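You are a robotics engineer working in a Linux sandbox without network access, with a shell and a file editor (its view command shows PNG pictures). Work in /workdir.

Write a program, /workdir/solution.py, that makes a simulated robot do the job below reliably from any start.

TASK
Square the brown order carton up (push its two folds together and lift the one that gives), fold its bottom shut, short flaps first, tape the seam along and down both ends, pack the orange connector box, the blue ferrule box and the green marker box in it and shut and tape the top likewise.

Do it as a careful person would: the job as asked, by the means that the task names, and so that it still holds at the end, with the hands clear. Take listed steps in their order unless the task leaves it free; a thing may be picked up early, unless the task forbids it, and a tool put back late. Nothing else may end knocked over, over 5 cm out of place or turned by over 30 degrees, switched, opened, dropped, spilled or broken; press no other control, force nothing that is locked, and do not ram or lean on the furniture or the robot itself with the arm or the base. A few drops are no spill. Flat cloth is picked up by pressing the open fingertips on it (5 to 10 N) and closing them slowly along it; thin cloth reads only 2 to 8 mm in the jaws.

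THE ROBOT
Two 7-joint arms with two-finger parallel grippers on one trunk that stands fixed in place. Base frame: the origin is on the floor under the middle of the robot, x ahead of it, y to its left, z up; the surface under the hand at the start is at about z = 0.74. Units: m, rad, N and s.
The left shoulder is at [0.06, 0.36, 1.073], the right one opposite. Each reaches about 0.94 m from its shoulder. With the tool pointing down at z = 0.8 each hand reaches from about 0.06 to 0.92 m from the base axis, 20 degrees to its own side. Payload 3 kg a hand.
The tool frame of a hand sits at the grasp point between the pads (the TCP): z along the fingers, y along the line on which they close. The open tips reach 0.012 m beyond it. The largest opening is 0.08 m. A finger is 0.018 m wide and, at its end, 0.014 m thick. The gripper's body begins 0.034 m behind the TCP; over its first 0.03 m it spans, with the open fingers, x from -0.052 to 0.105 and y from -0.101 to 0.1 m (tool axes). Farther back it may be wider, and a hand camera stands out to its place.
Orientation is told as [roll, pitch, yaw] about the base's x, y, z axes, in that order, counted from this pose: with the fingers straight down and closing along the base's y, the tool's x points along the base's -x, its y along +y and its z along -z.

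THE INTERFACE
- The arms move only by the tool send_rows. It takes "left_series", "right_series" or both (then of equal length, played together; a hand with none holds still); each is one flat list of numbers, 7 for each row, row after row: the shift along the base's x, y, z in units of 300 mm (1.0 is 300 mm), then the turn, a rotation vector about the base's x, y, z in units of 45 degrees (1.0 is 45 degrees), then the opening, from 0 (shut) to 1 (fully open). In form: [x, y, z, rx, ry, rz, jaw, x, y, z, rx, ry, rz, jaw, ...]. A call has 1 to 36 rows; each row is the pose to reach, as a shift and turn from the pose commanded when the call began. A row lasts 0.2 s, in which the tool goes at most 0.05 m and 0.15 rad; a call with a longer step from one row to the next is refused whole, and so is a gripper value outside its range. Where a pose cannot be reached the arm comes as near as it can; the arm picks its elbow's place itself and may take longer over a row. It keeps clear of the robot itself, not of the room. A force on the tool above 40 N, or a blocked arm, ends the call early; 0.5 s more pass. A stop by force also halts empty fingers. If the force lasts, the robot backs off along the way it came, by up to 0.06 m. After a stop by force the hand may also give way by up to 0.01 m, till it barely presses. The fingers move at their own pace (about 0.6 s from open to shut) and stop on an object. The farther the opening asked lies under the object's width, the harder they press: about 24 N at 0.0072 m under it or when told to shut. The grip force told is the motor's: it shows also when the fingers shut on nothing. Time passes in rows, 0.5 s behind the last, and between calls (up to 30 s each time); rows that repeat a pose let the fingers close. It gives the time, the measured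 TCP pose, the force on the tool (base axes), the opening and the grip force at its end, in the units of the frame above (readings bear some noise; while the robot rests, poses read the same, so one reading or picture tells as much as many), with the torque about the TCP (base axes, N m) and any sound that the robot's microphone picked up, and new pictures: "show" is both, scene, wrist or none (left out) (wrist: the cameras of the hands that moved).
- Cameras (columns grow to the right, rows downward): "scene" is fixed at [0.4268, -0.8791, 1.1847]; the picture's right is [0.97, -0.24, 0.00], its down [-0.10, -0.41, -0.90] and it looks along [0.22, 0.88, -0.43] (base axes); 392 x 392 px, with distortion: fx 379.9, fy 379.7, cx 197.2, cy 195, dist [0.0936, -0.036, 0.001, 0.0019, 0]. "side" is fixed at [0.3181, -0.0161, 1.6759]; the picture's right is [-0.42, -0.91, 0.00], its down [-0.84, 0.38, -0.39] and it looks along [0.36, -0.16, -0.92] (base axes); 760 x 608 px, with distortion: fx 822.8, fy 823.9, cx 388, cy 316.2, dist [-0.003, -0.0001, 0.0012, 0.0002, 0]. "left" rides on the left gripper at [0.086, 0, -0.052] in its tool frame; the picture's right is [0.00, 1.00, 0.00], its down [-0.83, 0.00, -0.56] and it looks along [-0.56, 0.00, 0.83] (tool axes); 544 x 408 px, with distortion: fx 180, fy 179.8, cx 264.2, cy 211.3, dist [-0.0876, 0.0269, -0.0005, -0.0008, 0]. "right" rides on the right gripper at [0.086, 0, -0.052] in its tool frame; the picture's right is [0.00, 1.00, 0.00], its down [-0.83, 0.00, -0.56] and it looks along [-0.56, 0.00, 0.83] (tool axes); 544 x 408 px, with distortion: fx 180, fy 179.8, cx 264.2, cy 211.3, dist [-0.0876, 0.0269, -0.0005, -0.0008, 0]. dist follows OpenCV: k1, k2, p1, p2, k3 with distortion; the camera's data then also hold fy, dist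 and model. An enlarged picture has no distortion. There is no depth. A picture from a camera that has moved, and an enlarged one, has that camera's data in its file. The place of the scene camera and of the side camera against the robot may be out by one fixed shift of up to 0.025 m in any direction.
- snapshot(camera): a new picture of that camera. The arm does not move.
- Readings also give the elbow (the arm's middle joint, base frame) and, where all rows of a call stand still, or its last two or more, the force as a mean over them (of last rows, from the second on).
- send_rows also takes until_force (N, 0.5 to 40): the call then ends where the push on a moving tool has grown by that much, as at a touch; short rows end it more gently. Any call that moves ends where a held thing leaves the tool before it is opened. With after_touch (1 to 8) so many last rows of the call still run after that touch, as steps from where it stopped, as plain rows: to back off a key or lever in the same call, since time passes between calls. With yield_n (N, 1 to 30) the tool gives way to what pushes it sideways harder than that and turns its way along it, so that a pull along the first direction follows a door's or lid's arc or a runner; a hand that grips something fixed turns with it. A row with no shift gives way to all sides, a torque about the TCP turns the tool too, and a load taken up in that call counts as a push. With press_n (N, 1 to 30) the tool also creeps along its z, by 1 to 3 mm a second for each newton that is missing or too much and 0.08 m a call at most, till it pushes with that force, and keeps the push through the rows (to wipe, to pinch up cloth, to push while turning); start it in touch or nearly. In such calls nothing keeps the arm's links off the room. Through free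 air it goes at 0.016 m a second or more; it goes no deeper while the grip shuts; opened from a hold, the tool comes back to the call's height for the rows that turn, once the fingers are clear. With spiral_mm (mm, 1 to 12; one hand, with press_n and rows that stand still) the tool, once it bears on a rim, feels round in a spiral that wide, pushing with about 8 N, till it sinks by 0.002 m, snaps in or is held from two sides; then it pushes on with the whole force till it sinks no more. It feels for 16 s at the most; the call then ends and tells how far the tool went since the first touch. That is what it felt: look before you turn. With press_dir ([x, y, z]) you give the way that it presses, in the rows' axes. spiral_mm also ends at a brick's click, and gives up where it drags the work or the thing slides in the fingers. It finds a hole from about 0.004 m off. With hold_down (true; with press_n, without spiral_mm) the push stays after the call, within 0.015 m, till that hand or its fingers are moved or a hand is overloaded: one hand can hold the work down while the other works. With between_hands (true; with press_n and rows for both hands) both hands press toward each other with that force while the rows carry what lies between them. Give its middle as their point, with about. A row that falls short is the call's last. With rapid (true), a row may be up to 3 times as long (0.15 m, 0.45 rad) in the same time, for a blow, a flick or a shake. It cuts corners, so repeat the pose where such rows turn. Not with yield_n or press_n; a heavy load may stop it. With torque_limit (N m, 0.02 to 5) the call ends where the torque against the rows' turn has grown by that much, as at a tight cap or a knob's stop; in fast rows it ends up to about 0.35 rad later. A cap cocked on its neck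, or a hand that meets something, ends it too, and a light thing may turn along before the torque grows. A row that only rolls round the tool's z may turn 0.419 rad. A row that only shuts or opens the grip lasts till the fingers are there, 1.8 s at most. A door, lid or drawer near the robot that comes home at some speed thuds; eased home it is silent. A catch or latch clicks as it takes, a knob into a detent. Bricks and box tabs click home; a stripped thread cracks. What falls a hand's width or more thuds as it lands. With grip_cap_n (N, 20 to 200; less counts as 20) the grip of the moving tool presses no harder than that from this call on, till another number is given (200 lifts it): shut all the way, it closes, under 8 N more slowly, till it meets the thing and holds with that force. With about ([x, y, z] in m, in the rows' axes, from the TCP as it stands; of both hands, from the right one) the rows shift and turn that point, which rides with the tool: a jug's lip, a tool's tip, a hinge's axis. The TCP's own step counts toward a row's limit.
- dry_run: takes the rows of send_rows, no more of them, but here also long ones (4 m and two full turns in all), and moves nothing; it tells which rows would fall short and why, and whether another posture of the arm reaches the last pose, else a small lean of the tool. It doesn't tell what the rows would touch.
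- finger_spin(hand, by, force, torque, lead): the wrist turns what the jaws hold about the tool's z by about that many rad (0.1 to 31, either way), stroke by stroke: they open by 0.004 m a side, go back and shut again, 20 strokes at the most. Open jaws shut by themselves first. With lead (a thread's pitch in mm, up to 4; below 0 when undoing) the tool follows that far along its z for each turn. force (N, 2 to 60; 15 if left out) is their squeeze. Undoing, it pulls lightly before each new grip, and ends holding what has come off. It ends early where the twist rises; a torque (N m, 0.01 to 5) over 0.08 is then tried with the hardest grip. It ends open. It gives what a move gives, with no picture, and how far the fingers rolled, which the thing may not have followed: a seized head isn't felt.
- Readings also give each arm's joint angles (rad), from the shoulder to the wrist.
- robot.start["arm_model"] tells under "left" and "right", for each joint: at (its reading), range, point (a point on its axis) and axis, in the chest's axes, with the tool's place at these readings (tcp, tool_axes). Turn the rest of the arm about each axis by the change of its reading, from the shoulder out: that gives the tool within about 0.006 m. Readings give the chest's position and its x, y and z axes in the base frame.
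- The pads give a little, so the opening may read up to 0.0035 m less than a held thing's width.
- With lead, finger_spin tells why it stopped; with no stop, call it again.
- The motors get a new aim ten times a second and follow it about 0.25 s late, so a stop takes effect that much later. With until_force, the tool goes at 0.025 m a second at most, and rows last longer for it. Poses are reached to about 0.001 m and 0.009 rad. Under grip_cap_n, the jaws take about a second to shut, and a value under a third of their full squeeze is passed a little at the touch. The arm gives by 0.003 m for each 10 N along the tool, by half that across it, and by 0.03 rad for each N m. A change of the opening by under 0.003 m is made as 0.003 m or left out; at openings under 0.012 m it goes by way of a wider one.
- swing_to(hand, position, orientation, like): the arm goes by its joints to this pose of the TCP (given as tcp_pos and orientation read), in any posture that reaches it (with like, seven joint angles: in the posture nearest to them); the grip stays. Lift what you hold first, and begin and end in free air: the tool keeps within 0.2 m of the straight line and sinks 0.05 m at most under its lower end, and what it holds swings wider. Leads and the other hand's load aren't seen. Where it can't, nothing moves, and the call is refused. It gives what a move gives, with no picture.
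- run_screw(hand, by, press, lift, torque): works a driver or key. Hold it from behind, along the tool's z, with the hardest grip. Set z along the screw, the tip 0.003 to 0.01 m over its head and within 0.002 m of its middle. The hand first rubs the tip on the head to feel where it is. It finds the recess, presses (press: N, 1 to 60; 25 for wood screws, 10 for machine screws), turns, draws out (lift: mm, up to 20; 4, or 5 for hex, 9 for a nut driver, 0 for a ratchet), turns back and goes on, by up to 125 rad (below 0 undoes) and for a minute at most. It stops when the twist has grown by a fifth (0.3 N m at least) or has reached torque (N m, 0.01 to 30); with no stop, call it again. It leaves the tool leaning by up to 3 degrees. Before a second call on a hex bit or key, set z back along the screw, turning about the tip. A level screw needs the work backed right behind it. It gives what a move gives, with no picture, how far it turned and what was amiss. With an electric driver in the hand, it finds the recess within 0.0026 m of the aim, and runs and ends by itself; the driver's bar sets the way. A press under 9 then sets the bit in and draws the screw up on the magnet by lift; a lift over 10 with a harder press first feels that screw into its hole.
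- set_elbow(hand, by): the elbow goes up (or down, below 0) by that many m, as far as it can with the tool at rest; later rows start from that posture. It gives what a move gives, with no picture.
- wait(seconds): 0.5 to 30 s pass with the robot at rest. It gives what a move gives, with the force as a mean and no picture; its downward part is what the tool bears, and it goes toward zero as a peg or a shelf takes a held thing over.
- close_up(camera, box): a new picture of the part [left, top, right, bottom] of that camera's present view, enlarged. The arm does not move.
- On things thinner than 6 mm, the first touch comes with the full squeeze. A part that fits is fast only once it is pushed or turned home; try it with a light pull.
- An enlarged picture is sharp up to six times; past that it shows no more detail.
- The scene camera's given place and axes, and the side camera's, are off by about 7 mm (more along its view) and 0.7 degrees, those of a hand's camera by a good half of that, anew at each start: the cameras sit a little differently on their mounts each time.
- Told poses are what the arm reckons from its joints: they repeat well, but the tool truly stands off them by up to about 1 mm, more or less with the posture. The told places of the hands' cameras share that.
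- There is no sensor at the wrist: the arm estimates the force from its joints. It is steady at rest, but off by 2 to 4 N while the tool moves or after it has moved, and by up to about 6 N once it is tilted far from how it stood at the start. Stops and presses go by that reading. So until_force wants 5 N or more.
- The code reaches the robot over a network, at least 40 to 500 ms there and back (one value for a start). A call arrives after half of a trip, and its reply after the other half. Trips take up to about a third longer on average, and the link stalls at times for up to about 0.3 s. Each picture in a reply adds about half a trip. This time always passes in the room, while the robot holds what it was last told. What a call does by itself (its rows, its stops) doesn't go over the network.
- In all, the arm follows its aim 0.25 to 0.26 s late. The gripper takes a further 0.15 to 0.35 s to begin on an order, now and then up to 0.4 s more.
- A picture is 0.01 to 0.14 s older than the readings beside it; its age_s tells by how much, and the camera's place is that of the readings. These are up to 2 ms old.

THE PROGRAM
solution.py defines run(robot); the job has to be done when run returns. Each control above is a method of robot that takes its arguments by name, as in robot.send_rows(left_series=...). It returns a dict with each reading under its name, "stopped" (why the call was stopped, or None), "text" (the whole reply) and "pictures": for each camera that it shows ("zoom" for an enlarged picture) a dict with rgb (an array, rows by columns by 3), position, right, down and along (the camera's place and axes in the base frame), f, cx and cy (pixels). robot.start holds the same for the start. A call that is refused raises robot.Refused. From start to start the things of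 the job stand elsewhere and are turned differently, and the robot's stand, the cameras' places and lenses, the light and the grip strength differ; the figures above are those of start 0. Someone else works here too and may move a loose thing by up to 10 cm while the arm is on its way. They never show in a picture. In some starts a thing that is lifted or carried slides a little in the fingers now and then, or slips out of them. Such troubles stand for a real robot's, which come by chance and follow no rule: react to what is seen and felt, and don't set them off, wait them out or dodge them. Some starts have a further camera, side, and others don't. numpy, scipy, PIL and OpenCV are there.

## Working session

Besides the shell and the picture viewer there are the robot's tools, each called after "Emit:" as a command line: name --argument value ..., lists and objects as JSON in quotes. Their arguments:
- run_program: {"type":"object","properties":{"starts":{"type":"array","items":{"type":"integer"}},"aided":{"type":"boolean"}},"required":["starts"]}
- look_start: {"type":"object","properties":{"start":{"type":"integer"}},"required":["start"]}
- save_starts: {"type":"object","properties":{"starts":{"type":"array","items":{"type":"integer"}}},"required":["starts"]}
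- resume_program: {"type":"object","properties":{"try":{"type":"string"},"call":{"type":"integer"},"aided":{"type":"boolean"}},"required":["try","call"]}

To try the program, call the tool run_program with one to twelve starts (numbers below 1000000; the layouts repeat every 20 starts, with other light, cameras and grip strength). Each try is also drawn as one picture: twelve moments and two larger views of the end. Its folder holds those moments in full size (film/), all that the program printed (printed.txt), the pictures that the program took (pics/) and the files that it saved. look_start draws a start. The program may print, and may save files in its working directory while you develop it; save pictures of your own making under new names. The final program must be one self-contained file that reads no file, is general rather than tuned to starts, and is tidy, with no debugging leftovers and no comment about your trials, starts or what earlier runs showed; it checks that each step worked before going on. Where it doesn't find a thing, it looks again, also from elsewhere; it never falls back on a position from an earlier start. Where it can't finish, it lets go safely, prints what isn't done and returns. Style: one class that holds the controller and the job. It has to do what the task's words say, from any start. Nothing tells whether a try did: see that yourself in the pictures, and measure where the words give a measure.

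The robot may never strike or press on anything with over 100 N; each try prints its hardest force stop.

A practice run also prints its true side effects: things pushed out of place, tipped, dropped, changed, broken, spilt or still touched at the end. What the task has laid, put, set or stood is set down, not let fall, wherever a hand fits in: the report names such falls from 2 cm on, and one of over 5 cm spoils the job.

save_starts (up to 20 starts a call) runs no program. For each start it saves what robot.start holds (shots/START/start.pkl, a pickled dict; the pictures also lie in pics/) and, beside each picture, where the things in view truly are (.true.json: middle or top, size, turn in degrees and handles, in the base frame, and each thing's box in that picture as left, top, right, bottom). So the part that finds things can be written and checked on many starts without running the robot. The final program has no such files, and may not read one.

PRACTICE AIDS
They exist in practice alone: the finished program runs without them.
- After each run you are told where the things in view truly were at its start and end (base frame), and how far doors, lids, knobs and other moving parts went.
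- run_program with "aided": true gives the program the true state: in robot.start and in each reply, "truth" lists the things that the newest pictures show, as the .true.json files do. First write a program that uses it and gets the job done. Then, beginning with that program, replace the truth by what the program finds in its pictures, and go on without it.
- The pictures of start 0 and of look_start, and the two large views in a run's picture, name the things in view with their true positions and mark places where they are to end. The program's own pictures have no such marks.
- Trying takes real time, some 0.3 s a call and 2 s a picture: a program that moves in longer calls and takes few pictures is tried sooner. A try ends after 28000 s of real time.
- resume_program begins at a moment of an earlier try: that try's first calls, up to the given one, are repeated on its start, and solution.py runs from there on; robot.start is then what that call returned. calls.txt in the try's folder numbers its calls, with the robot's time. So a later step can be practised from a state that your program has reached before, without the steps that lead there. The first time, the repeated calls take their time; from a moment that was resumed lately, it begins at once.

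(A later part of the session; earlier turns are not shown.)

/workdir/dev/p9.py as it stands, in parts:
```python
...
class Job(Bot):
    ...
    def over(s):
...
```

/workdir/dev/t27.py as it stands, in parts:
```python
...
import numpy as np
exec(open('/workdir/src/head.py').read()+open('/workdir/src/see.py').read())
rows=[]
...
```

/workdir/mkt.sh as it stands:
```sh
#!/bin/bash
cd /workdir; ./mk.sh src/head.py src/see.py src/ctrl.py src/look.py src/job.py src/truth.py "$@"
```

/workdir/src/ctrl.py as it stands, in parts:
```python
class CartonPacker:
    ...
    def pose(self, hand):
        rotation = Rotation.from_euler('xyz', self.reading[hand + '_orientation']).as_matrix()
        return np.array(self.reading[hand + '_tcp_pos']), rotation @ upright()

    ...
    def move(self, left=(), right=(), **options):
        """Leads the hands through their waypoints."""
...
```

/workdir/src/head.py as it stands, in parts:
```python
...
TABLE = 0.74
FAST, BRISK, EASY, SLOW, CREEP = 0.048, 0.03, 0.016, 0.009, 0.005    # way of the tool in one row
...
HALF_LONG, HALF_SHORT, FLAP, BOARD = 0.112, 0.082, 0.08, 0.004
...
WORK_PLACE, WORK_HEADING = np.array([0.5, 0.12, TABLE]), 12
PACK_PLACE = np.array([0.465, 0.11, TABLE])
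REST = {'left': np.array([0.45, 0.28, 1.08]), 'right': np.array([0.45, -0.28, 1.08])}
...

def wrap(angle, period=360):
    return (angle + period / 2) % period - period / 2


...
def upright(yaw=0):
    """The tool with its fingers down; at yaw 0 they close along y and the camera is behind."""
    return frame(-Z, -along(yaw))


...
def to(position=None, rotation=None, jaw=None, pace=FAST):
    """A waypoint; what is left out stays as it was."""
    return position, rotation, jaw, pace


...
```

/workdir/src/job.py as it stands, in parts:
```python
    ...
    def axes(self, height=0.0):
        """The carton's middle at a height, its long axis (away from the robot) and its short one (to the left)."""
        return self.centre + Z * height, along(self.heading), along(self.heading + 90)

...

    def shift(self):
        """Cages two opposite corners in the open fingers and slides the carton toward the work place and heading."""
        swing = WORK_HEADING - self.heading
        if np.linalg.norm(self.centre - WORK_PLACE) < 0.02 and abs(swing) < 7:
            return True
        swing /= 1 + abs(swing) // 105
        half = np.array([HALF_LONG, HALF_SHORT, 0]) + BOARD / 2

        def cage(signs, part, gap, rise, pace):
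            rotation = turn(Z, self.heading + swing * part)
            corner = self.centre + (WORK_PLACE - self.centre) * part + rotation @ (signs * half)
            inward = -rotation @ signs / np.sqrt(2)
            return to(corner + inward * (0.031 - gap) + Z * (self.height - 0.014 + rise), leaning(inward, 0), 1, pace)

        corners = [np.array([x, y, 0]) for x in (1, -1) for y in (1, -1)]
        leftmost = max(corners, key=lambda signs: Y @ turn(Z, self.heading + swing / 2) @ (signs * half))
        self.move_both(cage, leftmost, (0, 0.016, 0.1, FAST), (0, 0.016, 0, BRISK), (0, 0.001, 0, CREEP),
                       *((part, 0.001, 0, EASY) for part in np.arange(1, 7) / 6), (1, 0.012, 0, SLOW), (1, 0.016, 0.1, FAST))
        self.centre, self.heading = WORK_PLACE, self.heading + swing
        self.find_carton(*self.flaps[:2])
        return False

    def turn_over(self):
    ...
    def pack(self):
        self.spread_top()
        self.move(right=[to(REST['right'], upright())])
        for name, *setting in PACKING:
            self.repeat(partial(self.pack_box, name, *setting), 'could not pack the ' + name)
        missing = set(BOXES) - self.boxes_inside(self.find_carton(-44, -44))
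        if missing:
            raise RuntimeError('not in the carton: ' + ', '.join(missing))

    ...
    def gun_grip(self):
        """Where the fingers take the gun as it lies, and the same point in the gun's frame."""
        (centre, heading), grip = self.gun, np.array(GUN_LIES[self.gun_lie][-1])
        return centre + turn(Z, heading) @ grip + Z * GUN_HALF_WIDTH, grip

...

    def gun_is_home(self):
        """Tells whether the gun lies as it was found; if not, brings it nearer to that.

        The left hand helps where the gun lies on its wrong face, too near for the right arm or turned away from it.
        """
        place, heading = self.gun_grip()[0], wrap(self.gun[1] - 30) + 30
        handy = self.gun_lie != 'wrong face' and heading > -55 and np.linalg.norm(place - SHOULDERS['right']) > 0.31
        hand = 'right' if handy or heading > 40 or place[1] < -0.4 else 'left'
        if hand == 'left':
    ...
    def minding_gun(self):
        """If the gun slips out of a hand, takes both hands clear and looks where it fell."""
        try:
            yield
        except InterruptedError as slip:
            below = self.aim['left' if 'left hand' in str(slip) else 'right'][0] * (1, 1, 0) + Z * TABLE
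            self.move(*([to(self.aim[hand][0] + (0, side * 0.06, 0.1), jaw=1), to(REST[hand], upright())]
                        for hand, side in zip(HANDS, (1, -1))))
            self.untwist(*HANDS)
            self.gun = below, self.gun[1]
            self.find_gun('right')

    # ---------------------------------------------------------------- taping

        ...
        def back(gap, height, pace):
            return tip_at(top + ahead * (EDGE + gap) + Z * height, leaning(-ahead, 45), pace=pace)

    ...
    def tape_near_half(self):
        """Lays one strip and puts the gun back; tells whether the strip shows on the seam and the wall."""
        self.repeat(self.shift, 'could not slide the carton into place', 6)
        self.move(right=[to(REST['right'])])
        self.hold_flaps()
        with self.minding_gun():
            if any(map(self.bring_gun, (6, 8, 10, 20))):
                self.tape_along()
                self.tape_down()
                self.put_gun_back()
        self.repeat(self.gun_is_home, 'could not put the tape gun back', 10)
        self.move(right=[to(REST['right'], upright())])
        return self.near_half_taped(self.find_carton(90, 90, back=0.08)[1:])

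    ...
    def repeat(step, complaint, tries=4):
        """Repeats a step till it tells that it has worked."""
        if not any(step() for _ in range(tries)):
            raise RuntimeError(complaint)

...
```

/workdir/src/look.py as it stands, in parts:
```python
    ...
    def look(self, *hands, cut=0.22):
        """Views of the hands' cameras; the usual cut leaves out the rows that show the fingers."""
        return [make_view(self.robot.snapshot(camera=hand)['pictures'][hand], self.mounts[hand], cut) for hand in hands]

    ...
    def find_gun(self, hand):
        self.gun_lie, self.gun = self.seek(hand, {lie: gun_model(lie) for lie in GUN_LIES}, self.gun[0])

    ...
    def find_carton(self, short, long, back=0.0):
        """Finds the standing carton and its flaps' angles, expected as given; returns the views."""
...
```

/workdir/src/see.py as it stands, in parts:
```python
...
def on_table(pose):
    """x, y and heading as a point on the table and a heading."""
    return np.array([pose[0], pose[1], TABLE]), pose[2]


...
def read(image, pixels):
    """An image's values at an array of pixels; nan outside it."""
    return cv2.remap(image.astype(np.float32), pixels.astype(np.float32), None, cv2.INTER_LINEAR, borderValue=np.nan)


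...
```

View /workdir/v.png

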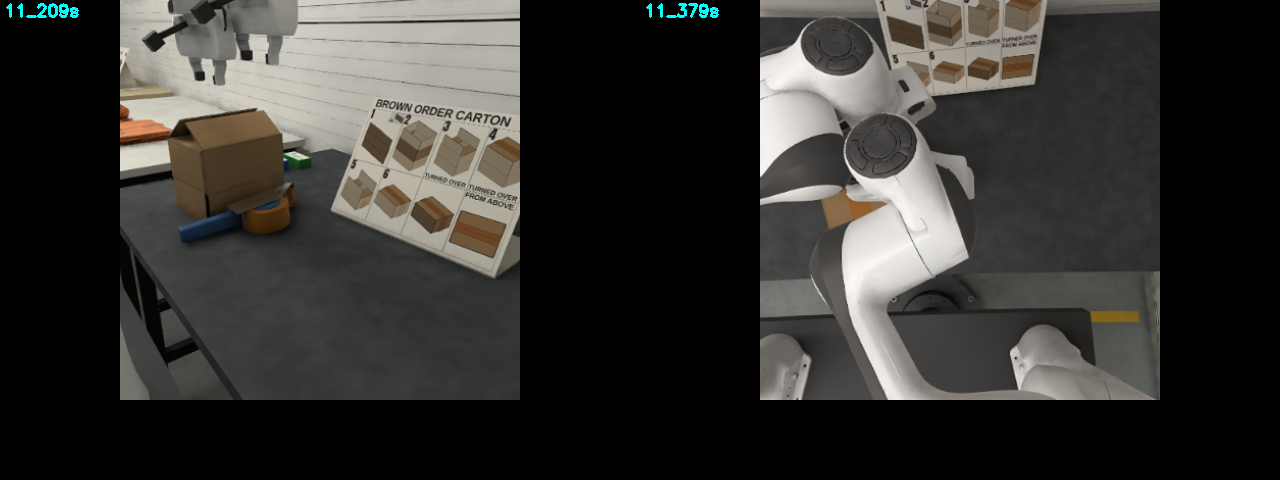

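```bash
cd /workdir && rm -rf src_067 && cp -r src src_067 && grep -n "(1, 1, 0)\|np.maximum\|np.minimum" src/*.py | grep -v truth.py | cut -c1-200
```

```text
src/ctrl.py:96:            return [*[to(jaw=1)] * 4, to(clear, pace=EASY), to(np.maximum(clear, Z * 1.1), pace=BRISK)]
src/job.py:14:            self.move([to(np.maximum(centre + back, self.aim['left'][0] * Z), hold, 1), to(centre + back)])
src/job.py:35:            below = self.aim['left'][0] * (1, 1, 0) + Z * TABLE
src/job.py:159:            self.centre = position * (1, 1, 0) + Z * TABLE - along(self.heading + 90) * HALF_SHORT
src/job.py:295:            to(grip + Z * 0.05), to(grip * (1, 1, 0) + Z * (TABLE + 0.21)), to(goal + Z * 0.16, hold), to(goal + Z * 0.03),
src/job.py:391:                self.move(**{hand: [to(lifted, pace=BRISK), to(np.minimum(lifted, GUN_SPOT + (0.06, 0, 1)), pace=BRISK)]})
src/job.py:400:            self.move([to(self.aim[hand][0] * (1, 1, 0) + Z * REST[hand][2]), to(REST[hand], upright())])
src/job.py:410:            below = self.aim['left' if 'left hand' in str(slip) else 'right'][0] * (1, 1, 0) + Z * TABLE
src/job.py:529:                        self.reach(hand, self.aim[hand][0] * (1, 1, 0) + Z * (TABLE + 0.02))
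src/look.py:44:                self.move(**{hand: [to(self.aim[hand][0] * (1, 1, 0) + Z * (TABLE + 0.34), jaw=1),
src/see.py:46:    parts = [('card', np.vstack([rim, rim * (1, 1, 0)]))]
src/see.py:83:            'green': above(green - np.maximum(red, blue), 0.15, 0.15)}
src/see.py:88:        whole = np.minimum(own + maps['pale'] * cv2.dilate(own, np.ones((25, 25))), 1)
src/see.py:98:    return pixels[..., :2] / np.maximum(pixels[..., 2:], 0.005)
src/see.py:224:    depths = focal * HANDLE_WIDTH / np.maximum(blue[:, column:].argmin(1) + blue[:, column - 1::-1].argmin(1), 1)
```

```bash
cd /workdir && python - <<'E'
import re
def sub(path, pairs):
    s=open(path).read()
    for a,b in pairs:
        assert s.count(a)==1,(path,a,s.count(a))
        s=s.replace(a,b)
    open(path,'w').write(s)
sub('src/head.py',[
("def wrap(angle, period=360):", '''def over(point, height=0.0):
    """The point at a height over the table that lies straight above or below a given one."""
    return np.array([point[0], point[1], TABLE + height])


def wrap(angle, period=360):'''),
("PACK_PLACE = np.array([0.465, 0.11, TABLE])", "PACK_PLACE, SIDE_PLACE = np.array([0.465, 0.11, TABLE]), np.array([0.48, 0.25, TABLE])"),
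])
sub('src/see.py',[("return np.array([pose[0], pose[1], TABLE]), pose[2]","return over(pose), pose[2]")])
sub('src/ctrl.py',[("to(np.maximum(clear, Z * 1.1), pace=BRISK)","to(over(clear, max(clear[2] - TABLE, 0.36)), pace=BRISK)")])
sub('src/look.py',[("to(self.aim[hand][0] * (1, 1, 0) + Z * (TABLE + 0.34), jaw=1)","to(over(self.aim[hand][0], 0.34), jaw=1)")])
sub('src/job.py',[
("""            self.move([to(np.maximum(centre + back, self.aim['left'][0] * Z), hold, 1), to(centre + back)])
""","""            height = max(back[2], self.aim['left'][0][2] - TABLE)
            self.move([to(over(centre + back, height), hold, 1), to(centre + back)])
"""),
("""            below = self.aim['left'][0] * (1, 1, 0) + Z * TABLE
            self.move([to(below + Z * 0.3, jaw=1)])
            self.boxes[name] = below, self.boxes[name][1]
""","""            self.boxes[name] = over(self.aim['left'][0]), self.boxes[name][1]
            self.move([to(over(self.aim['left'][0], 0.3), jaw=1)])
"""),
("position * (1, 1, 0) + Z * TABLE - along","over(position) - along"),
("to(grip * (1, 1, 0) + Z * (TABLE + 0.21))","to(over(grip, 0.21))"),
("to(self.aim[hand][0] * (1, 1, 0) + Z * REST[hand][2])","to(over(self.aim[hand][0], 0.34))"),
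("self.aim['left' if 'left hand' in str(slip) else 'right'][0] * (1, 1, 0) + Z * TABLE","over(self.aim['left' if 'left hand' in str(slip) else 'right'][0])"),
("self.aim[hand][0] * (1, 1, 0) + Z * (TABLE + 0.02)","over(self.aim[hand][0], 0.02)"),
('''    def shift(self):
        """Cages two opposite corners in the open fingers and slides the carton toward the work place and heading."""
        swing = WORK_HEADING - self.heading
        if np.linalg.norm(self.centre - WORK_PLACE) < 0.02 and abs(swing) < 7:''','''    def shift(self, place):
        """Cages two opposite corners in the open fingers and slides the carton toward a place and the work heading."""
        swing = WORK_HEADING - self.heading
        if np.linalg.norm(self.centre - place) < 0.02 and abs(swing) < 7:'''),
("corner = self.centre + (WORK_PLACE - self.centre) * part + rotation","corner = self.centre + (place - self.centre) * part + rotation"),
("""        self.centre, self.heading = WORK_PLACE, self.heading + swing
        self.find_carton(*self.flaps[:2])
        return False
""","""        self.centre, self.heading = place, self.heading + swing
        self.find_carton(*self.flaps[:2])
        return False

    def slide_carton(self, place):
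        self.repeat(partial(self.shift, place), 'could not slide the carton into place', 6)
"""),
('''    def gun_is_home(self):''','''    def make_room_for_gun(self):
        """Slides the carton aside if the gun lies so near it that a hand could not come down there."""
        floor, _, left = self.axes()
        if (floor - self.gun_grip()[0]) @ left < HALF_SHORT + 0.14:
            self.find_carton(90, 90)
            self.slide_carton(SIDE_PLACE)

    def gun_is_home(self):'''),
("""            self.gun = below, self.gun[1]
            self.find_gun('right')
""","""            self.gun = below, self.gun[1]
            self.find_gun('right')
            self.make_room_for_gun()
"""),
("""        self.repeat(self.shift, 'could not slide the carton into place', 6)
        self.move(right=[to(REST['right'])])""","""        self.slide_carton(WORK_PLACE)
        self.move(right=[to(REST['right'])])"""),
("""        self.move(right=[to(REST['right'], upright())])
        return self.near_half_taped""","""        self.move(right=[to(REST['right'], upright())])
        self.slide_carton(WORK_PLACE)
        return self.near_half_taped"""),
])
E
grep -n "height" src/job.py | sed -n 1,8p; sed -n 1,60p dev/mock.py
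```

```text
14:            height = max(back[2], self.aim['left'][0][2] - TABLE)
15:            self.move([to(over(centre + back, height), hold, 1), to(centre + back)])
17:            (centre, seen), (_, width, height), lean = self.boxes[name], self.sizes[name], max(lean, least_lean)
20:            grip = centre + Z * (height - np.interp(lean, (0, 17), (0.011, 0.002)))
22:            self.move([to(centre + Z * (height + 0.028), leaning(-along(heading + wrap(seen - heading, 180)), lean, 1), jaw)])
60:        def press(inward, part, height, pace):
62:            return to(self.centre + (FLAT_PLACE - self.centre) * part - spot * reach + Z * (height + 0.012),
84:        def stop(place, height, lean, pace=FAST):
"""Kinematics-only stand-in: catches crashes, joint limits and near misses before a real try."""
import warnings; warnings.simplefilter("ignore")
import sys,os,json,glob,runpy,shutil,copy
sys.path.insert(0,'/workdir/dev')
from kin import *
TABLE=.74
LEAF={17:(.723,-.205,-90),9:(.777,-.247,-83),3:(.786,-.177,-101),16:(.8,-.28,-90),13:(.823,-.071,-95),10:(.857,-.126,-85)}
def leafd(P,L):
    Q=(P-A(L[0],L[1],TABLE))@rz(L[2]+90); x=np.abs(Q[:,0]); h=Q[:,2]
    t=np.clip(((x-.096)*-.096+h*.265)/(.096**2+.265**2),0,1); d=np.hypot(x-(.096-.096*t),h-.265*t)
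    ins=(x<.096-.362*h); d=np.where(ins,-d,d); b=np.abs(Q[:,1])-.21
    return np.where((d>0)&(b>0),np.hypot(d,b),np.maximum(d,b))
def spheres(h,q,gun):
    p,R,P,AX=ARM[h].fk(q); T=lambda *a:p+R@A(*a); g=lambda *a:p+R@R0@(A(*a)-A(-.037,-.017,0))
    S=[(P[3]+(P[4]-P[3])*t,.065,'fore') for t in(0,.3,.6)]+[(P[4],.06,'wr'),(P[4]+AX[5]*.07,.055,'wr+'),(P[4]-AX[5]*.07,.055,'wr-'),(T(0,0,-.26),.05,'l7'),(T(0,0,-.2),.05,'l7'),(T(0,0,-.14),.046,'fl')]
    S+=[(T(0,y,z),.024,'body') for y in(-.08,-.03,.03,.08) for z in(-.058,-.09)]+[(T(.1,0,-.062),.014,'cam'),(T(0,.047,0),.009,'tip'),(T(0,-.047,0),.009,'tip')]
    if gun: S+=[(g(.033,.01,0),.053,'roll'),(g(-.14,-.017,0),.02,'tail'),(g(-.1,-.017,0),.02,'tail'),(g(.14,-.05,0),.025,'nose'),(g(.14,0,0),.025,'nose')]
    return np.array([s[0] for s in S]),np.array([s[1] for s in S]),[s[2] for s in S]
ALL={}
class Refused(Exception): pass
class Mock:
    Refused=Refused
    def __init__(s,n):
        s.start=pickle.load(open('/workdir/shots/%d/start.pkl'%(n%20),'rb')); s.lay=n%20
        th={}
        for f in glob.glob('/workdir/shots/%d/pics/*.true.json'%(n%20)):
            for t in json.load(open(f))['things']: th[t['name']]=t
        s.start['truth']=list(th.values()); s.load(s.start); s.pics=s.start['pictures']; s.n=0
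    def load(s,r):
        s.r={k:copy.copy(v) for k,v in r.items() if k not in('pictures','truth')}
        s.q={h:np.array(r[h+'_joint angles']) for h in ARM}
        s.pose={h:(np.array(r[h+'_tcp_pos']),Rot.from_euler('xyz',r[h+'_orientation']).as_matrix()@R0) for h in ARM}
    def out(s,dt=0,pics={}):
        s.r['t']+=dt; s.r['text']='heard: rip snap'; s.r['stopped']=None; s.n+=1
        for h in ARM:
            p,R=s.pose[h]; s.r[h+'_tcp_pos']=list(p); s.r[h+'_orientation']=list(Rot.from_matrix(R@R0.T).as_euler('xyz')); s.r[h+'_joint angles']=list(s.q[h])
        return dict(s.r,pictures=pics)
    def label(s):
        f=sys._getframe(2); out=[]
        while f and len(out)<2:
            n=f.f_code.co_name
            if n not in('move','move_both','carry','send','run','call','<module>','repeat','<genexpr>','reach'): out.append(n)
            f=f.f_back
        return '<'.join(out)
    def send_rows(s,**kw):
        ser={h:np.array(kw[h+'_series']).reshape(-1,7) for h in ARM if h+'_series' in kw}; n=len(next(iter(ser.values())))
        assert n<=36,'too many rows'; base=dict(s.pose); W={}; lab=s.label()
        def bad(k,v,lim,*info):
            if v<lim and v<W.get(k,(9,))[0]: W[k]=(v,)+info
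        for i in range(n):
            for h,rows in ser.items():
                r=rows[i]; dR=Rot.from_rotvec(r[3:6]*np.pi/4).as_matrix(); p=base[h][0]+r[:3]*.3; R=dR@base[h][1]
                if 'about' in kw: M=base['right'][0]+kw['about']; p=M+r[:3]*.3+dR@(base[h][0]-M)
                assert np.linalg.norm(p-s.pose[h][0])<.0501 and np.linalg.norm(rv(R@s.pose[h][1].T))<.1501 and 0<=r[6]<=1,'row too long'
                s.q[h],e=ARM[h].ik(p,R,s.q[h],ns=.1); s.pose[h]=(p,R); s.r[h+"_grip_width"]=r[6]*.08 if r[6] else(.049 if h=='left' and 'gun' not in lab else .022)
                bad(h+' margin',ARM[h].margin(s.q[h]) if e<1e-3 else -e,.12,i,s.q[h].round(1),p.round(2))
            S={h:spheres(h,s.q[h],h=='right' and s.r['right_grip_width']==.022 and 'flat' not in lab) for h in ARM}
            for h in ser:
                P,r,nm=S[h]
                for k,L in LEAF.items():
```

```bash
cd /workdir && python - <<'E'
s=open('src/job.py').read()
s=s.replace("""            height = max(back[2], self.aim['left'][0][2] - TABLE)
            self.move([to(over(centre + back, height), hold, 1), to(centre + back)])""","""            level = max(back[2], self.aim['left'][0][2] - TABLE)
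            self.move([to(over(centre + back, level), hold, 1), to(centre + back)])""")
open('src/job.py','w').write(s)
E
./mkt.sh && for D in '.452,-.011,0,1' '.594,.009,-154,3' '.42,-.03,60,0' '.55,0,120,0'; do echo "== $D"; DROP=$D timeout 500 python dev/mock.py 9 2>&1 | cut -c1-220 | tail -12; done
```

```text
== .452,-.011,0,1
grip_gun arms 0.009 L9 #188 row 0 fing fing
shift right leaf -0.008 L9 #337 row 21 17 cam
turn_over right leaf 0.025 L9 #213 row 6 17 body
pick_box left elbow 0.148 L9 #233 row 0 [ 0.4 1.1 -0.5 1.2 0.2 0.9 -1.5]
fold_top spheres 0.026 L9 #259 row 23 l7 wr+
tape_down right elbow 0.120 L9 #288 row 4 [ 2.4 -1.4 -1.6 2.6 1.8 0.2 -0.8]
tape_down left leaf 0.004 L9 #289 row 1 13 l7
tape_down left elbow 0.155 L9 #289 row 1 [-0.1 1.1 0.5 1.1 -0.1 1.7 -2.6]
minding_gun left carton 0.023 L9 #290 row 0 tip [0.63 0.22 0.98] [-0.1 0.9 0.6 1.1 -0. 1.9 -2.5]
gun_is_home right carton 0.028 L9 #378 row 0 tip [0.43 0.08 1.02] [ 0.6 -0. 0.2 2.3 -0.2 0.8 1. ]
shift arms 0.028 L9 #398 row 21 fore wrist
shift left margin 0.081 L9 #332 row 0 [ 0.3 -0.8 0. 3. -0.1 0.8 0.3] [0.37 0.28 1.01]
== .594,.009,-154,3
grip_gun arms 0.009 L9 #217 row 0 fing fing
shift right leaf -0.008 L9 #381 row 21 17 cam
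tape_down right elbow 0.005 L9 #175 row 24 [ 2.5 -1.7 -2.1 2.9 -0.6 -0.5 0.3]
tape_down right margin 0.010 L9 #173 row 8 [ 2.4 -1.7 -1.6 3. 0.2 -0.4 0.1] [0.22 0.06 1.04]
minding_gun right elbow 0.086 L9 #178 row 0 [ 1.7 -1.6 -1.3 2.8 0. 0.5 1.3]
turn_over right leaf 0.025 L9 #242 row 6 17 body
pick_box left elbow 0.148 L9 #262 row 0 [ 0.4 1.1 -0.5 1.2 0.2 0.9 -1.5]
fold_top spheres 0.026 L9 #288 row 23 l7 wr+
tape_down left leaf 0.004 L9 #318 row 1 13 l7
tape_down left elbow 0.155 L9 #318 row 1 [-0.1 1.1 0.5 1.1 -0.1 1.7 -2.6]
minding_gun left carton 0.023 L9 #319 row 0 tip [0.63 0.22 0.98] [-0.1 0.9 0.6 1.1 -0. 1.9 -2.5]
shift left margin 0.081 L9 #375 row 0 [ 0.2 -0.8 0.1 3. 0. 0.8 0.2] [0.37 0.28 1.01]
== .42,-.03,60,0
grip_gun right carton -0.085 L9 #366 row 0 nose [0.49 0.09 0.77] [ 0.6 0.4 0.1 2.5 -0.1 0.2 -0.3]
gun_is_home right carton -0.085 L9 #367 row 0 nose [0.49 0.09 0.8 ] [ 0.6 0.3 0.1 2.5 -0.1 0.3 -0.3]
shift right leaf -0.008 L9 #319 row 21 17 cam
turn_over right leaf 0.025 L9 #201 row 6 17 body
pick_box left elbow 0.148 L9 #221 row 0 [ 0.4 1.1 -0.5 1.2 0.2 0.9 -1.5]
fold_top spheres 0.026 L9 #247 row 23 l7 wr+
tape_down right elbow 0.120 L9 #276 row 4 [ 2.4 -1.4 -1.6 2.6 1.8 0.2 -0.8]
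tape_down left leaf 0.004 L9 #277 row 1 13 l7
tape_down left elbow 0.155 L9 #277 row 1 [-0.1 1.1 0.5 1.1 -0.1 1.7 -2.6]
minding_gun left carton 0.023 L9 #278 row 0 tip [0.63 0.22 0.98] [-0.1 0.9 0.6 1.1 -0. 1.9 -2.5]
shift arms 0.028 L9 #305 row 21 fore wrist
shift left margin 0.081 L9 #314 row 0 [ 0.2 -0.8 0. 3. -0. 0.8 0.2] [0.37 0.28 1.01]
== .55,0,120,0
gun_is_home right leaf -0.008 L9 #110 row 0 17 tail
gun_is_home right carton -0.108 L9 #110 row 1 nose [0.51 0.12 0.8 ] [ 0.4 0.6 0.2 2. -0.2 0.5 -1.4]
shift right leaf -0.008 L9 #319 row 21 17 cam
turn_over right leaf 0.025 L9 #201 row 6 17 body
pick_box left elbow 0.148 L9 #221 row 0 [ 0.4 1.1 -0.5 1.2 0.2 0.9 -1.5]
fold_top spheres 0.026 L9 #247 row 23 l7 wr+
tape_down right elbow 0.120 L9 #276 row 4 [ 2.4 -1.4 -1.6 2.6 1.8 0.2 -0.8]
tape_down left leaf 0.004 L9 #277 row 1 13 l7
tape_down left elbow 0.155 L9 #277 row 1 [-0.1 1.1 0.5 1.1 -0.1 1.7 -2.6]
minding_gun left carton 0.023 L9 #278 row 0 tip [0.63 0.22 0.98] [-0.1 0.9 0.6 1.1 -0. 1.9 -2.5]
shift arms 0.028 L9 #305 row 21 fore wrist
shift left margin 0.081 L9 #314 row 0 [ 0.2 -0.8 0. 3. -0. 0.8 0.2] [0.37 0.28 1.01]
```

```bash
cd /workdir && timeout 500 python dev/mock.py 9 17 2>&1 | cut -c1-200 | tail -14; sed -n 79,84p runs/067_start129/calls.txt | cut -c1-140; R="'067_start129',81" ./mkt.sh
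```

```text
bend_flaps spheres 0.023 L17 #60 row 34 fore l7
tape_along spheres 0.016 L9 #266 row 15 wr- body
shift right leaf -0.008 L17 #246 row 21 17 cam
shift spheres 0.015 L17 #102 row 24 l7 wr+
overlook right mast 0.016 L9 #140 row 0 fore
turn_over right leaf 0.025 L9 #152 row 6 17 body
pick_box left elbow 0.148 L9 #172 row 0 [ 0.4 1.1 -0.5 1.2 0.2 0.9 -1.5]
fold_top spheres 0.026 L17 #198 row 23 l7 wr+
tape_down right elbow 0.120 L9 #227 row 4 [ 2.4 -1.4 -1.6 2.6 1.8 0.2 -0.8]
tape_down left leaf 0.004 L9 #228 row 1 13 l7
tape_down left elbow 0.155 L9 #228 row 1 [-0.1 1.1 0.5 1.1 -0.1 1.7 -2.6]
lay_gun_down right carton 0.044 L9 #273 row 0 roll [ 0.46 -0.08 0.99] [ 1.4 -0.2 -1.1 2.6 1.4 1.4 0.1]
shift left margin 0.081 L9 #240 row 0 [ 0.2 -0.8 0.1 3. 0. 0.8 0.2] [0.37 0.28 1.01]
lay_flat_carton right margin 0.023 L17 #32 row 2 [-0.2 -0.1 0.2 3. 0.1 0.3 -1.5] [ 0.37 -0.35 0.84]
79 171.2 s send_rows
80 171.3 s snapshot
81 175.4 s send_rows
82 180.6 s send_rows
83 182.1 s send_rows
84 184.2 s swing_to
```

Emit:
resume_program --try "067_start129" --call 81

```text
start 129: the program ran to its end; ended at 893 s after 295 calls; force stops 0; side effects: none; picture: runs/068_start129/film.png
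truly, at the start (base frame, m): brown order carton middle [0.442, -0.21, 0.742], turned -63.0 degrees; orange connector box middle [0.319, 0.002, 0.76], turned 57.0 degrees; brown order carton inside top [0.402, -0.23, 0.823], turned -63.0 degrees; blue ferrule box middle [0.42, -0.011, 0.758], turned 67.0 degrees; green marker box middle [0.567, 0.02, 0.756], turned 128.0 degrees; brown order carton back wall middle [0.514, -0.352, 0.751], turned to 178.0 degrees (shut 90.0, open 0.0); brown order carton right wall middle [0.528, -0.379, 0.745], turned to 2.0 degrees (shut 90.0, open 0.0); brown order carton back bottom flap middle [0.433, -0.394, 0.751], turned to 0.0 degrees (shut 90.0, open 0.0); brown order carton right bottom flap middle [0.45, -0.419, 0.745], turned to -0.0 degrees (shut 90.0, open 0.0); brown order carton back top flap middle [0.596, -0.311, 0.751], turned to 0.0 degrees (shut 90.0, open 0.0); blue tape gun middle [0.439, -0.593, 0.769], turned 17.0 degrees; carton leaflet middle [0.777, -0.247, 0.873], turned -83.0 degrees; brown order carton left top flap middle [0.506, -0.143, 0.748], turned to 0.0 degrees (shut 90.0, open 0.0); brown order carton front bottom flap middle [0.36, -0.251, 0.742], turned to 0.0 degrees (shut 90.0, open 0.0); brown order carton front top flap middle [0.523, -0.168, 0.742], turned to 0.0 degrees (shut 90.0, open 0.0); brown order carton left wall middle [0.428, -0.183, 0.748], turned to 2.0 degrees (shut 90.0, open 0.0)
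truly, at the end (base frame, m): brown order carton middle [0.482, 0.201, 0.792], turned 14.0 degrees; orange connector box middle [0.504, 0.116, 0.763], turned -75.0 degrees; brown order carton inside top [0.502, 0.122, 0.748], turned 14.0 degrees; blue ferrule box middle [0.572, 0.138, 0.765], turned -73.0 degrees; green marker box middle [0.43, 0.097, 0.763], turned -75.0 degrees; brown order carton left top flap middle [0.434, 0.105, 0.839], turned to 89.8 degrees (shut 90.0, open 0.0); brown order carton front top flap middle [0.492, 0.162, 0.843], turned to 90.1 degrees (shut 90.0, open 0.0); brown order carton back top flap middle [0.514, 0.082, 0.843], turned to 90.1 degrees (shut 90.0, open 0.0); brown order carton left wall middle [0.395, 0.094, 0.792], turned to 89.3 degrees (shut 90.0, open 0.0); brown order carton back wall middle [0.524, 0.043, 0.792], turned to 90.7 degrees (shut 90.0, open 0.0); brown order carton left bottom flap middle [0.434, 0.105, 0.745], turned to 89.7 degrees (shut 90.0, open 0.0); brown order carton front bottom flap middle [0.492, 0.162, 0.742], turned to 90.0 degrees (shut 90.0, open 0.0); brown order carton back bottom flap middle [0.514, 0.082, 0.742], turned to 90.0 degrees (shut 90.0, open 0.0)
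truly, parts that move: brown order carton back wall turns from 90 (shut) to 0 (open) degrees: 178 at the start, 89.1 to 178 on the way, 90.7 at the end; brown order carton right wall turns from 90 (shut) to 0 (open) degrees: 2 at the start, 2 to 90.9 on the way, 89.3 at the end; brown order carton back bottom flap turns from 90 (shut) to 0 (open) degrees: 0 at the start, -0.3 to 90.3 on the way, 90 at the end; brown order carton right bottom flap turns from 90 (shut) to 0 (open) degrees: -0 at the start, -0 to 165.4 on the way, 89.8 at the end; brown order carton back top flap turns from 90 (shut) to 0 (open) degrees: 0 at the start, -44.1 to 90.3 on the way, 90.1 at the end; brown order carton left top flap turns from 90 (shut) to 0 (open) degrees: 0 at the start, -84.7 to 103.4 on the way, 89.8 at the end; brown order carton front bottom flap turns from 90 (shut) to 0 (open) degrees: 0 at the start, -0.4 to 90.3 on the way, 90 at the end; brown order carton front top flap turns from 90 (shut) to 0 (open) degrees: 0 at the start, -44 to 90.3 on the way, 90.1 at the end
```

```bash
cd /workdir; awk '/^#81 /{f=1} f' runs/068_start129/log.txt | head -64 | cut -c1-200; tail -1 runs/068_start129/log.txt; R="'067_start131',140" ./mkt.sh
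```

```text
#81 t175 bring_gun<tape_near_half |r p[ 0.423 -0.104  1.074] e[  6.3 -56.9 -71.1] w0.0 g21 M[-0.1  0.1  0.2] heard: thud stopped in row 16 (right hand): the held thing left the tool; the commanded pos
#82 t184 minding_gun<__exit__ |l p[0.457 0.276 1.082] e[0.8 0.3 3.9] |r p[ 0.449 -0.274  1.084] 
#83 t184 minding_gun<__exit__ |l p[0.451 0.28  1.084] e[ 1.2 -0.1  4.3] |r p[ 0.45 -0.28  1.08] 
#87 t191 seek<find_gun |r p[ 0.363 -0.15   1.08 ] 
    V20 gun side wrong face [ 0.452 -0.011] 0 [ 0.452 -0.011] 0
#89 t193 overlook<find_carton |l p[0.43  0.286 1.096] |r p[ 0.43  -0.054  1.095] 
    V21 carton [0.481 0.123] 10.2 d[0. 6.] -1.1 [-3. 90. 90. 90. 90.] cpu0.1
       flaps [90. 50. 90. 60.] 
#92 t201 shift<slide_carton |l p[0.561 0.335 0.911] |r p[0.399 0.165 0.912] 
#93 t203 shift<slide_carton |l p[0.566 0.344 1.011] |r p[0.394 0.157 1.012] 
#94 t206 overlook<find_carton |l p[0.43  0.42  1.155] |r p[0.43  0.08  1.155] 
    V22 carton [0.479 0.242] 6.5 d[-1. -8.] -5.5 [-1. 90. 52. 90. 53.] cpu0.1
       flaps [90. 52. 90. 53.] 
#97 t211 gun_is_home<tape_near_half |l p[ 0.47 -0.18  1.08] |r p[ 0.439 -0.661  1.08 ] 
#100 t217 over_gun<take_gun |l p[0.396 0.006 0.93 ] 
    V23 gun side wrong face [ 0.454 -0.012] 0 [ 0.454 -0.012] -0
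#102 t219 take_gun<gun_is_home |l p[0.398 0.005 0.816] 
#103 t222 take_gun<gun_is_home |l p[0.398 0.005 0.761] 
#104 t224 grip_gun<take_gun |l p[0.398 0.005 0.761] w22.0 g31 M[-0.1  0.3  0. ] 
#105 t227 gun_is_home<tape_near_half |l p[ 0.398 -0.26   0.79 ] w21.8 g32 M[0.1 0.4 0.1] 
#106 t231 pass_gun<gun_is_home |l p[ 0.471 -0.18   1.08 ] e[ 1.4  0.1 -0.3] w21.8 g31 M[ 0.6  0.2 -0.5] 
#107 t236 pass_gun<gun_is_home |r p[ 0.47  -0.18   1.113] 
#108 t237 grip_gun<pass_gun |r p[ 0.47  -0.18   1.113] w21.8 g31 M[-0.6  0.1  0.2] 
#109 t243 pass_gun<gun_is_home |l p[0.45 0.28 1.08] 
#110 t250 lay_gun_down<put_gun_back |r p[ 0.358 -0.636  0.797] w21.8 g31 M[-0.2 -0.2  0.4] 
#111 t251 lay_gun_down<put_gun_back |r p[ 0.358 -0.637  0.773] e[-0.3 -0.4  3.7] F[-1.  0. 12.] w21.8 g31 M[-0.1  0.   0.2] 
#112 t254 lay_gun_down<put_gun_back |r p[ 0.359 -0.636  0.887] 
#113 t255 gun_is_home<tape_near_half |l p[0.45 0.28 1.08] 
#114 t256 over_gun<gun_is_home |r p[ 0.408 -0.62   0.938] 
    V24 gun side right face [ 0.438 -0.592] 18 [ 0.438 -0.592] 18
#116 t260 tape_near_half<tape |r p[ 0.45 -0.28  1.08] 
#117 t268 shift<slide_carton |l p[0.58  0.205 0.912] |r p[0.419 0.035 0.912] 
#118 t269 shift<slide_carton |l p[0.586 0.214 1.012] |r p[0.414 0.027 1.012] 
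#119 t273 overlook<find_carton |l p[0.45  0.29  1.155] |r p[ 0.45  -0.05   1.156] 
    V25 carton [0.494 0.125] 6.6 d[-6.  5.] -5.4 [-1. 90. 53. 90. 53.] cpu0.1
       flaps [90. 53. 90. 53.] 
#123 t276 overlook<find_carton |l p[0.364 0.295 1.095] |r p[ 0.364 -0.046  1.095] 
    V26 carton [0.495 0.126] 7.0 d[1. 1.] 0.3 [-1. 90. 90. 90. 90.] cpu0.1
       flaps [90. 90. 90. 90.] 
    V26 taped False
#127 t279 tape_near_half<tape |r p[ 0.45 -0.28  1.08] 
#129 t286 hold_flaps<tape_near_half |l p[0.593 0.137 0.938] e[ 0.5 -0.4  4.4] F[ 2.  1. 13.] 
#130 t288 over_gun<take_gun |r p[ 0.408 -0.62   0.938] 
    V27 gun side right face [ 0.438 -0.592] 18 [ 0.438 -0.592] 18
#132 t291 take_gun<bring_gun |r p[ 0.408 -0.62   0.822] 
#133 t294 take_gun<bring_gun |r p[ 0.408 -0.619  0.768] 
#134 t296 grip_gun<take_gun |r p[ 0.408 -0.619  0.768] w21.8 g31 M[0.  0.3 0.2] 
    V28 handle 10.7 mm 1.1 deg
#136 t301 bring_gun<tape_near_half |r p[ 0.44 -0.25  0.89] w21.8 g31 M[-0.3  0.1  0.2] 
    V29 handle 9.2 mm 1.8 deg
#138 t306 bring_gun<tape_near_half |r p[ 0.419 -0.032  1.146] w21.8 g31 M[-0.3  0.3  0.2] 
    V30 handle 10.4 mm 1.0 deg
#140 t308 tape_along<tape_near_half |r p[0.484 0.126 1.129] w21.8 g31 M[-0.4  0.4  0.4] 
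#141 t314 tape_along<tape_near_half |r p[0.403 0.116 1.117] e[  0.9   0.3 -13.9] F[ 5. -1.  6.] w21.8 g32 M[-0.6  0.2  0.6] heard: rip, rip, rip, rip 
#142 t322 tape_down<tape_near_half |l p[0.636 0.143 0.934] |r p[0.242 0.097 1.053] e[-1.  -0.2 -4.5] w21.8 g31 M[-0.2  0.4  0.4] 
#143 t326 tape_down<tape_near_half |l p[0.624 0.141 0.903] |r p[0.203 0.092 0.996] e[-0.7 -0.1 -4.1] w21.8 g31 M[-0.3  0.4  0.3] 
#144 t327 tape_down<tape_near_half |r p[0.205 0.092 0.994] w21.8 g32 M[-0.6  0.4  0.4] 
#145 t333 tape_down<tape_near_half |r p[0.228 0.096 0.953] e[23.1  3.4 -1.5] F[-8. -0. -2.] w24.1 g32 M[-0.6  1.2  0.4] heard: rip, rip 
#146 t335 tape_down<tape_near_half |r p[0.302 0.104 1.038] e[1.7 0.  1.1] w24.1 g31 M[-0.4  0.9  0.3] heard: snap 
#147 t338 tape_down<tape_near_half |l p[0.638 0.144 1.027] |r p[ 0.381 -0.058  1.117] e[ 3.5 -0.2  1.9] w21.8 g31 M[-0.5  0.4  0.5] 
#148 t344 lay_gun_down<put_gun_back |r p[ 0.409 -0.62   0.797] w21.8 g31 M[-0.4  0.4  0.1] 
#149 t345 lay_gun_down<put_gun_back |r p[ 0.409 -0.62   0.771] e[0.3 0.5 1.7] w22.0 g31 M[-0.2 -0.4  0.2] 
#150 t348 lay_gun_down<put_gun_back |r p[ 0.409 -0.621  0.887] 
#151 t349 over_gun<gun_is_home |r p[ 0.409 -0.62   0.936] 
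The carton is packed and taped.
```

Emit:
resume_program --try "067_start131" --call 140

```text
start 131: the program ran to its end; ended at 910 s after 251 calls; force stops 0; side effects: none; picture: runs/069_start131/film.png
truly, at the start (base frame, m): brown order carton middle [0.416, -0.167, 0.742], turned -93.0 degrees; orange connector box middle [0.448, 0.034, 0.76], turned 50.0 degrees; brown order carton inside top [0.371, -0.165, 0.823], turned -93.0 degrees; blue ferrule box middle [0.587, 0.017, 0.758], turned -14.0 degrees; green marker box middle [0.337, 0.065, 0.756], turned -82.0 degrees; brown order carton back top flap middle [0.498, -0.332, 0.751], turned to 0.0 degrees (shut 90.0, open 0.0); brown order carton back wall middle [0.407, -0.327, 0.751], turned to 178.0 degrees (shut 90.0, open 0.0); brown order carton back bottom flap middle [0.316, -0.322, 0.751], turned to 0.0 degrees (shut 90.0, open 0.0); brown order carton front top flap middle [0.507, -0.172, 0.742], turned to 0.0 degrees (shut 90.0, open 0.0); brown order carton left top flap middle [0.504, -0.142, 0.748], turned to 0.0 degrees (shut 90.0, open 0.0); brown order carton left wall middle [0.417, -0.137, 0.748], turned to 2.0 degrees (shut 90.0, open 0.0); brown order carton front bottom flap middle [0.324, -0.163, 0.742], turned to 0.0 degrees (shut 90.0, open 0.0); brown order carton left bottom flap middle [0.33, -0.133, 0.748], turned to 0.0 degrees (shut 90.0, open 0.0); blue tape gun middle [0.612, -0.598, 0.769], turned 36.0 degrees
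truly, at the end (base frame, m): brown order carton middle [0.485, 0.206, 0.792], turned 8.0 degrees; orange connector box middle [0.497, 0.122, 0.765], turned -82.0 degrees; brown order carton inside top [0.496, 0.125, 0.748], turned 8.0 degrees; blue ferrule box middle [0.562, 0.134, 0.765], turned 99.0 degrees; green marker box middle [0.425, 0.114, 0.763], turned 95.0 degrees; brown order carton left top flap middle [0.428, 0.118, 0.839], turned to 89.8 degrees (shut 90.0, open 0.0); brown order carton front top flap middle [0.49, 0.166, 0.843], turned to 90.1 degrees (shut 90.0, open 0.0); brown order carton back top flap middle [0.508, 0.086, 0.843], turned to 90.1 degrees (shut 90.0, open 0.0); brown order carton left wall middle [0.388, 0.11, 0.792], turned to 87.6 degrees (shut 90.0, open 0.0); brown order carton back wall middle [0.513, 0.045, 0.792], turned to 92.4 degrees (shut 90.0, open 0.0); brown order carton right top flap middle [0.57, 0.134, 0.839], turned to 89.8 degrees (shut 90.0, open 0.0); brown order carton left bottom flap middle [0.428, 0.118, 0.745], turned to 89.7 degrees (shut 90.0, open 0.0); brown order carton front bottom flap middle [0.49, 0.166, 0.742], turned to 90.0 degrees (shut 90.0, open 0.0); brown order carton back bottom flap middle [0.508, 0.086, 0.742], turned to 90.0 degrees (shut 90.0, open 0.0); brown order carton right wall middle [0.61, 0.141, 0.792], turned to 87.6 degrees (shut 90.0, open 0.0)
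truly, parts that move: brown order carton back top flap turns from 90 (shut) to 0 (open) degrees: 0 at the start, -44.8 to 90.3 on the way, 90.1 at the end; brown order carton back wall turns from 90 (shut) to 0 (open) degrees: 178 at the start, 90.1 to 178 on the way, 92.4 at the end; brown order carton back bottom flap turns from 90 (shut) to 0 (open) degrees: 0 at the start, -0.3 to 90.4 on the way, 90 at the end; brown order carton front top flap turns from 90 (shut) to 0 (open) degrees: 0 at the start, -44.4 to 90.3 on the way, 90.1 at the end; brown order carton left top flap turns from 90 (shut) to 0 (open) degrees: 0 at the start, -43.3 to 105.3 on the way, 89.8 at the end; brown order carton left wall turns from 90 (shut) to 0 (open) degrees: 2 at the start, 2 to 89.9 on the way, 87.6 at the end; brown order carton front bottom flap turns from 90 (shut) to 0 (open) degrees: 0 at the start, -0.3 to 90.4 on the way, 90 at the end; brown order carton left bottom flap turns from 90 (shut) to 0 (open) degrees: 0 at the start, 0 to 168.8 on the way, 89.7 at the end
```

```bash
cd /workdir && awk '/^#140 /{f=1} f' runs/069_start131/log.txt | head -60 | cut -c1-200; tail -1 runs/069_start131/log.txt
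```

```text
#140 t340 lay_gun_down<put_gun_back |r p[ 0.419 -0.142  1.033] e[-174.7  491.2  233. ] w0.0 g18 M[-0.2  0.3  0.2] stopped in row 6 (right hand): the held thing left the tool; the commanded pose is now
#141 t351 minding_gun<__exit__ |l p[0.459 0.277 1.083] |r p[ 0.448 -0.276  1.082] 
#142 t352 minding_gun<__exit__ |l p[0.45 0.28 1.08] |r p[ 0.45 -0.28  1.08] 
#146 t359 seek<find_gun |r p[ 0.359 -0.15   1.08 ] 
#148 t360 seek<find_gun |r p[ 0.359 -0.15   1.08 ] 
#150 t362 seek<find_gun |r p[ 0.359 -0.262  1.08 ] 
#152 t365 seek<find_gun |r p[ 0.54  -0.149  1.08 ] 
    V32 gun side edge, nose up [0.595 0.007] -154 [0.595 0.007] -154
#154 t367 overlook<find_carton |l p[0.449 0.288 1.096] |r p[ 0.449 -0.051  1.096] 
    V33 carton [0.502 0.12 ] 16.2 d[3. 2.] 2.4 [-3. 90. 89. 90. 89.] cpu0.1
       flaps [90. 89. 90. 89.] 
#157 t375 shift<slide_carton |l p[0.564 0.34  0.911] |r p[0.397 0.16  0.911] 
#158 t376 shift<slide_carton |l p[0.566 0.343 1.011] |r p[0.396 0.156 1.011] e[ 1.4 -0.6 -0.3] 
#159 t380 overlook<find_carton |l p[0.43  0.42  1.155] |r p[0.431 0.08  1.156] e[ 1.3 -0.5  0. ] 
    V34 carton [0.481 0.249] 12.2 d[ 1. -1.] 0.2 [-3. 90. 88. 90. 89.] cpu0.1
       flaps [90. 88. 90. 89.] 
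#162 t385 over_gun<gun_is_home |r p[0.535 0.009 1.025] 
#163 t387 over_gun<gun_is_home |r p[ 0.561 -0.009  0.993] 
    V35 gun side edge, nose up [0.591 0.008] -156 [0.591 0.008] -156
#165 t389 over_gun<take_gun |r p[ 0.557 -0.007  0.993] 
    V36 gun side edge, nose up [0.592 0.008] -156 [0.592 0.008] -156
#167 t391 take_gun<gun_is_home |r p[ 0.557 -0.006  0.878] 
#168 t394 take_gun<gun_is_home |r p[ 0.558 -0.006  0.826] e[0.  1.1 3.5] stopped in row 4 (right hand): the force on the tool changed by as much as was asked; the commanded pose now l
#169 t396 take_gun<gun_is_home |r p[ 0.557 -0.008  0.923] 
#170 t397 over_gun<gun_is_home |r p[ 0.557 -0.008  0.993] 
    V37 gun side edge, nose up [0.592 0.008] -156 [0.592 0.008] -156
#172 t399 over_gun<take_gun |r p[ 0.557 -0.007  0.993] 
    V38 gun side edge, nose up [0.591 0.009] -155 [0.591 0.009] -155
#174 t401 take_gun<gun_is_home |r p[ 0.557 -0.008  0.878] 
#175 t404 take_gun<gun_is_home |r p[ 0.558 -0.007  0.826] e[0.7 0.1 3.2] F[0. 2. 7.] 
#176 t406 grip_gun<take_gun |r p[ 0.557 -0.007  0.826] e[ 0.  -0.2  3.4] F[1. 2. 7.] w54.0 g23 M[-0.1  0.1 -0.1] 
#177 t408 gun_is_home<tape_near_half |r p[ 0.5   -0.26   0.853] w54.0 g23 M[-0.  -0.1 -0.2] 
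#178 t413 lay_gun_down<gun_is_home |r p[ 0.481 -0.312  0.848] w54.0 g22 M[-0.1  0.2  0.1] 
#179 t414 lay_gun_down<gun_is_home |r p[ 0.476 -0.325  0.845] w54.0 g23 M[-0.2  0.3  0.1] 
#180 t416 lay_gun_down<gun_is_home |r p[ 0.477 -0.324  0.818] w54.0 g24 M[-0.3  0.2  0.2] 
#181 t418 lay_gun_down<gun_is_home |r p[ 0.476 -0.416  0.893] 
#182 t420 over_gun<gun_is_home |r p[ 0.476 -0.262  0.993] e[-0.7 -1.5  0.1] 
    V39 gun side right face [ 0.423 -0.365] 10 [ 0.423 -0.365] 10
#184 t423 over_gun<gun_is_home |r p[ 0.388 -0.388  0.938] 
    V40 gun side right face [ 0.424 -0.366] 10 [ 0.424 -0.366] 10
#186 t425 over_gun<take_gun |r p[ 0.39  -0.39   0.938] 
    V41 gun side right face [ 0.424 -0.366] 10 [ 0.424 -0.366] 10
#188 t427 take_gun<gun_is_home |r p[ 0.39  -0.39   0.823] 
#189 t430 take_gun<gun_is_home |r p[ 0.391 -0.39   0.767] 
#190 t431 grip_gun<take_gun |r p[ 0.39  -0.39   0.767] w22.0 g23 M[ 0.1 -0.1  0. ] 
#191 t432 gun_is_home<tape_near_half |r p[ 0.39  -0.39   0.797] w22.0 g23 M[-0.1  0.1 -0.1] 
#192 t436 lay_gun_down<gun_is_home |r p[ 0.593 -0.635  0.797] w22.0 g23 M[-0.2  0.  -0.1] 
#193 t437 lay_gun_down<gun_is_home |r p[ 0.592 -0.635  0.769] w22.0 g23 M[-0.1 -0.  -0.1] 
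#194 t439 lay_gun_down<gun_is_home |r p[ 0.592 -0.634  0.886] 
#195 t440 over_gun<gun_is_home |r p[ 0.592 -0.635  0.937] 
    V42 gun side right face [ 0.613 -0.6  ] 36 [ 0.613 -0.6  ] 36
#197 t444 tape_near_half<tape |r p[ 0.449 -0.281  1.08 ] 
#198 t452 shift<slide_carton |l p[0.584 0.21  0.911] |r p[0.416 0.029 0.912] 
#199 t453 shift<slide_carton |l p[0.586 0.214 1.012] |r p[0.413 0.026 1.012] 
#200 t456 overlook<find_carton |l p[0.45  0.29  1.155] |r p[ 0.449 -0.05   1.155] 
    V43 carton [0.499 0.122] 11.0 d[-1.  2.] -1.0 [-3. 90. 87. 90. 86.] cpu0.1
       flaps [90. 87. 90. 86.] 
#204 t460 overlook<find_carton |l p[0.37  0.292 1.096] |r p[ 0.37  -0.048  1.095] 
    V44 carton [0.5   0.123] 10.9 d[1. 0.] -0.1 [-2. 90. 90. 90. 90.] cpu0.1
       flaps [90. 90. 90. 90.] 
The carton is packed and taped.
```

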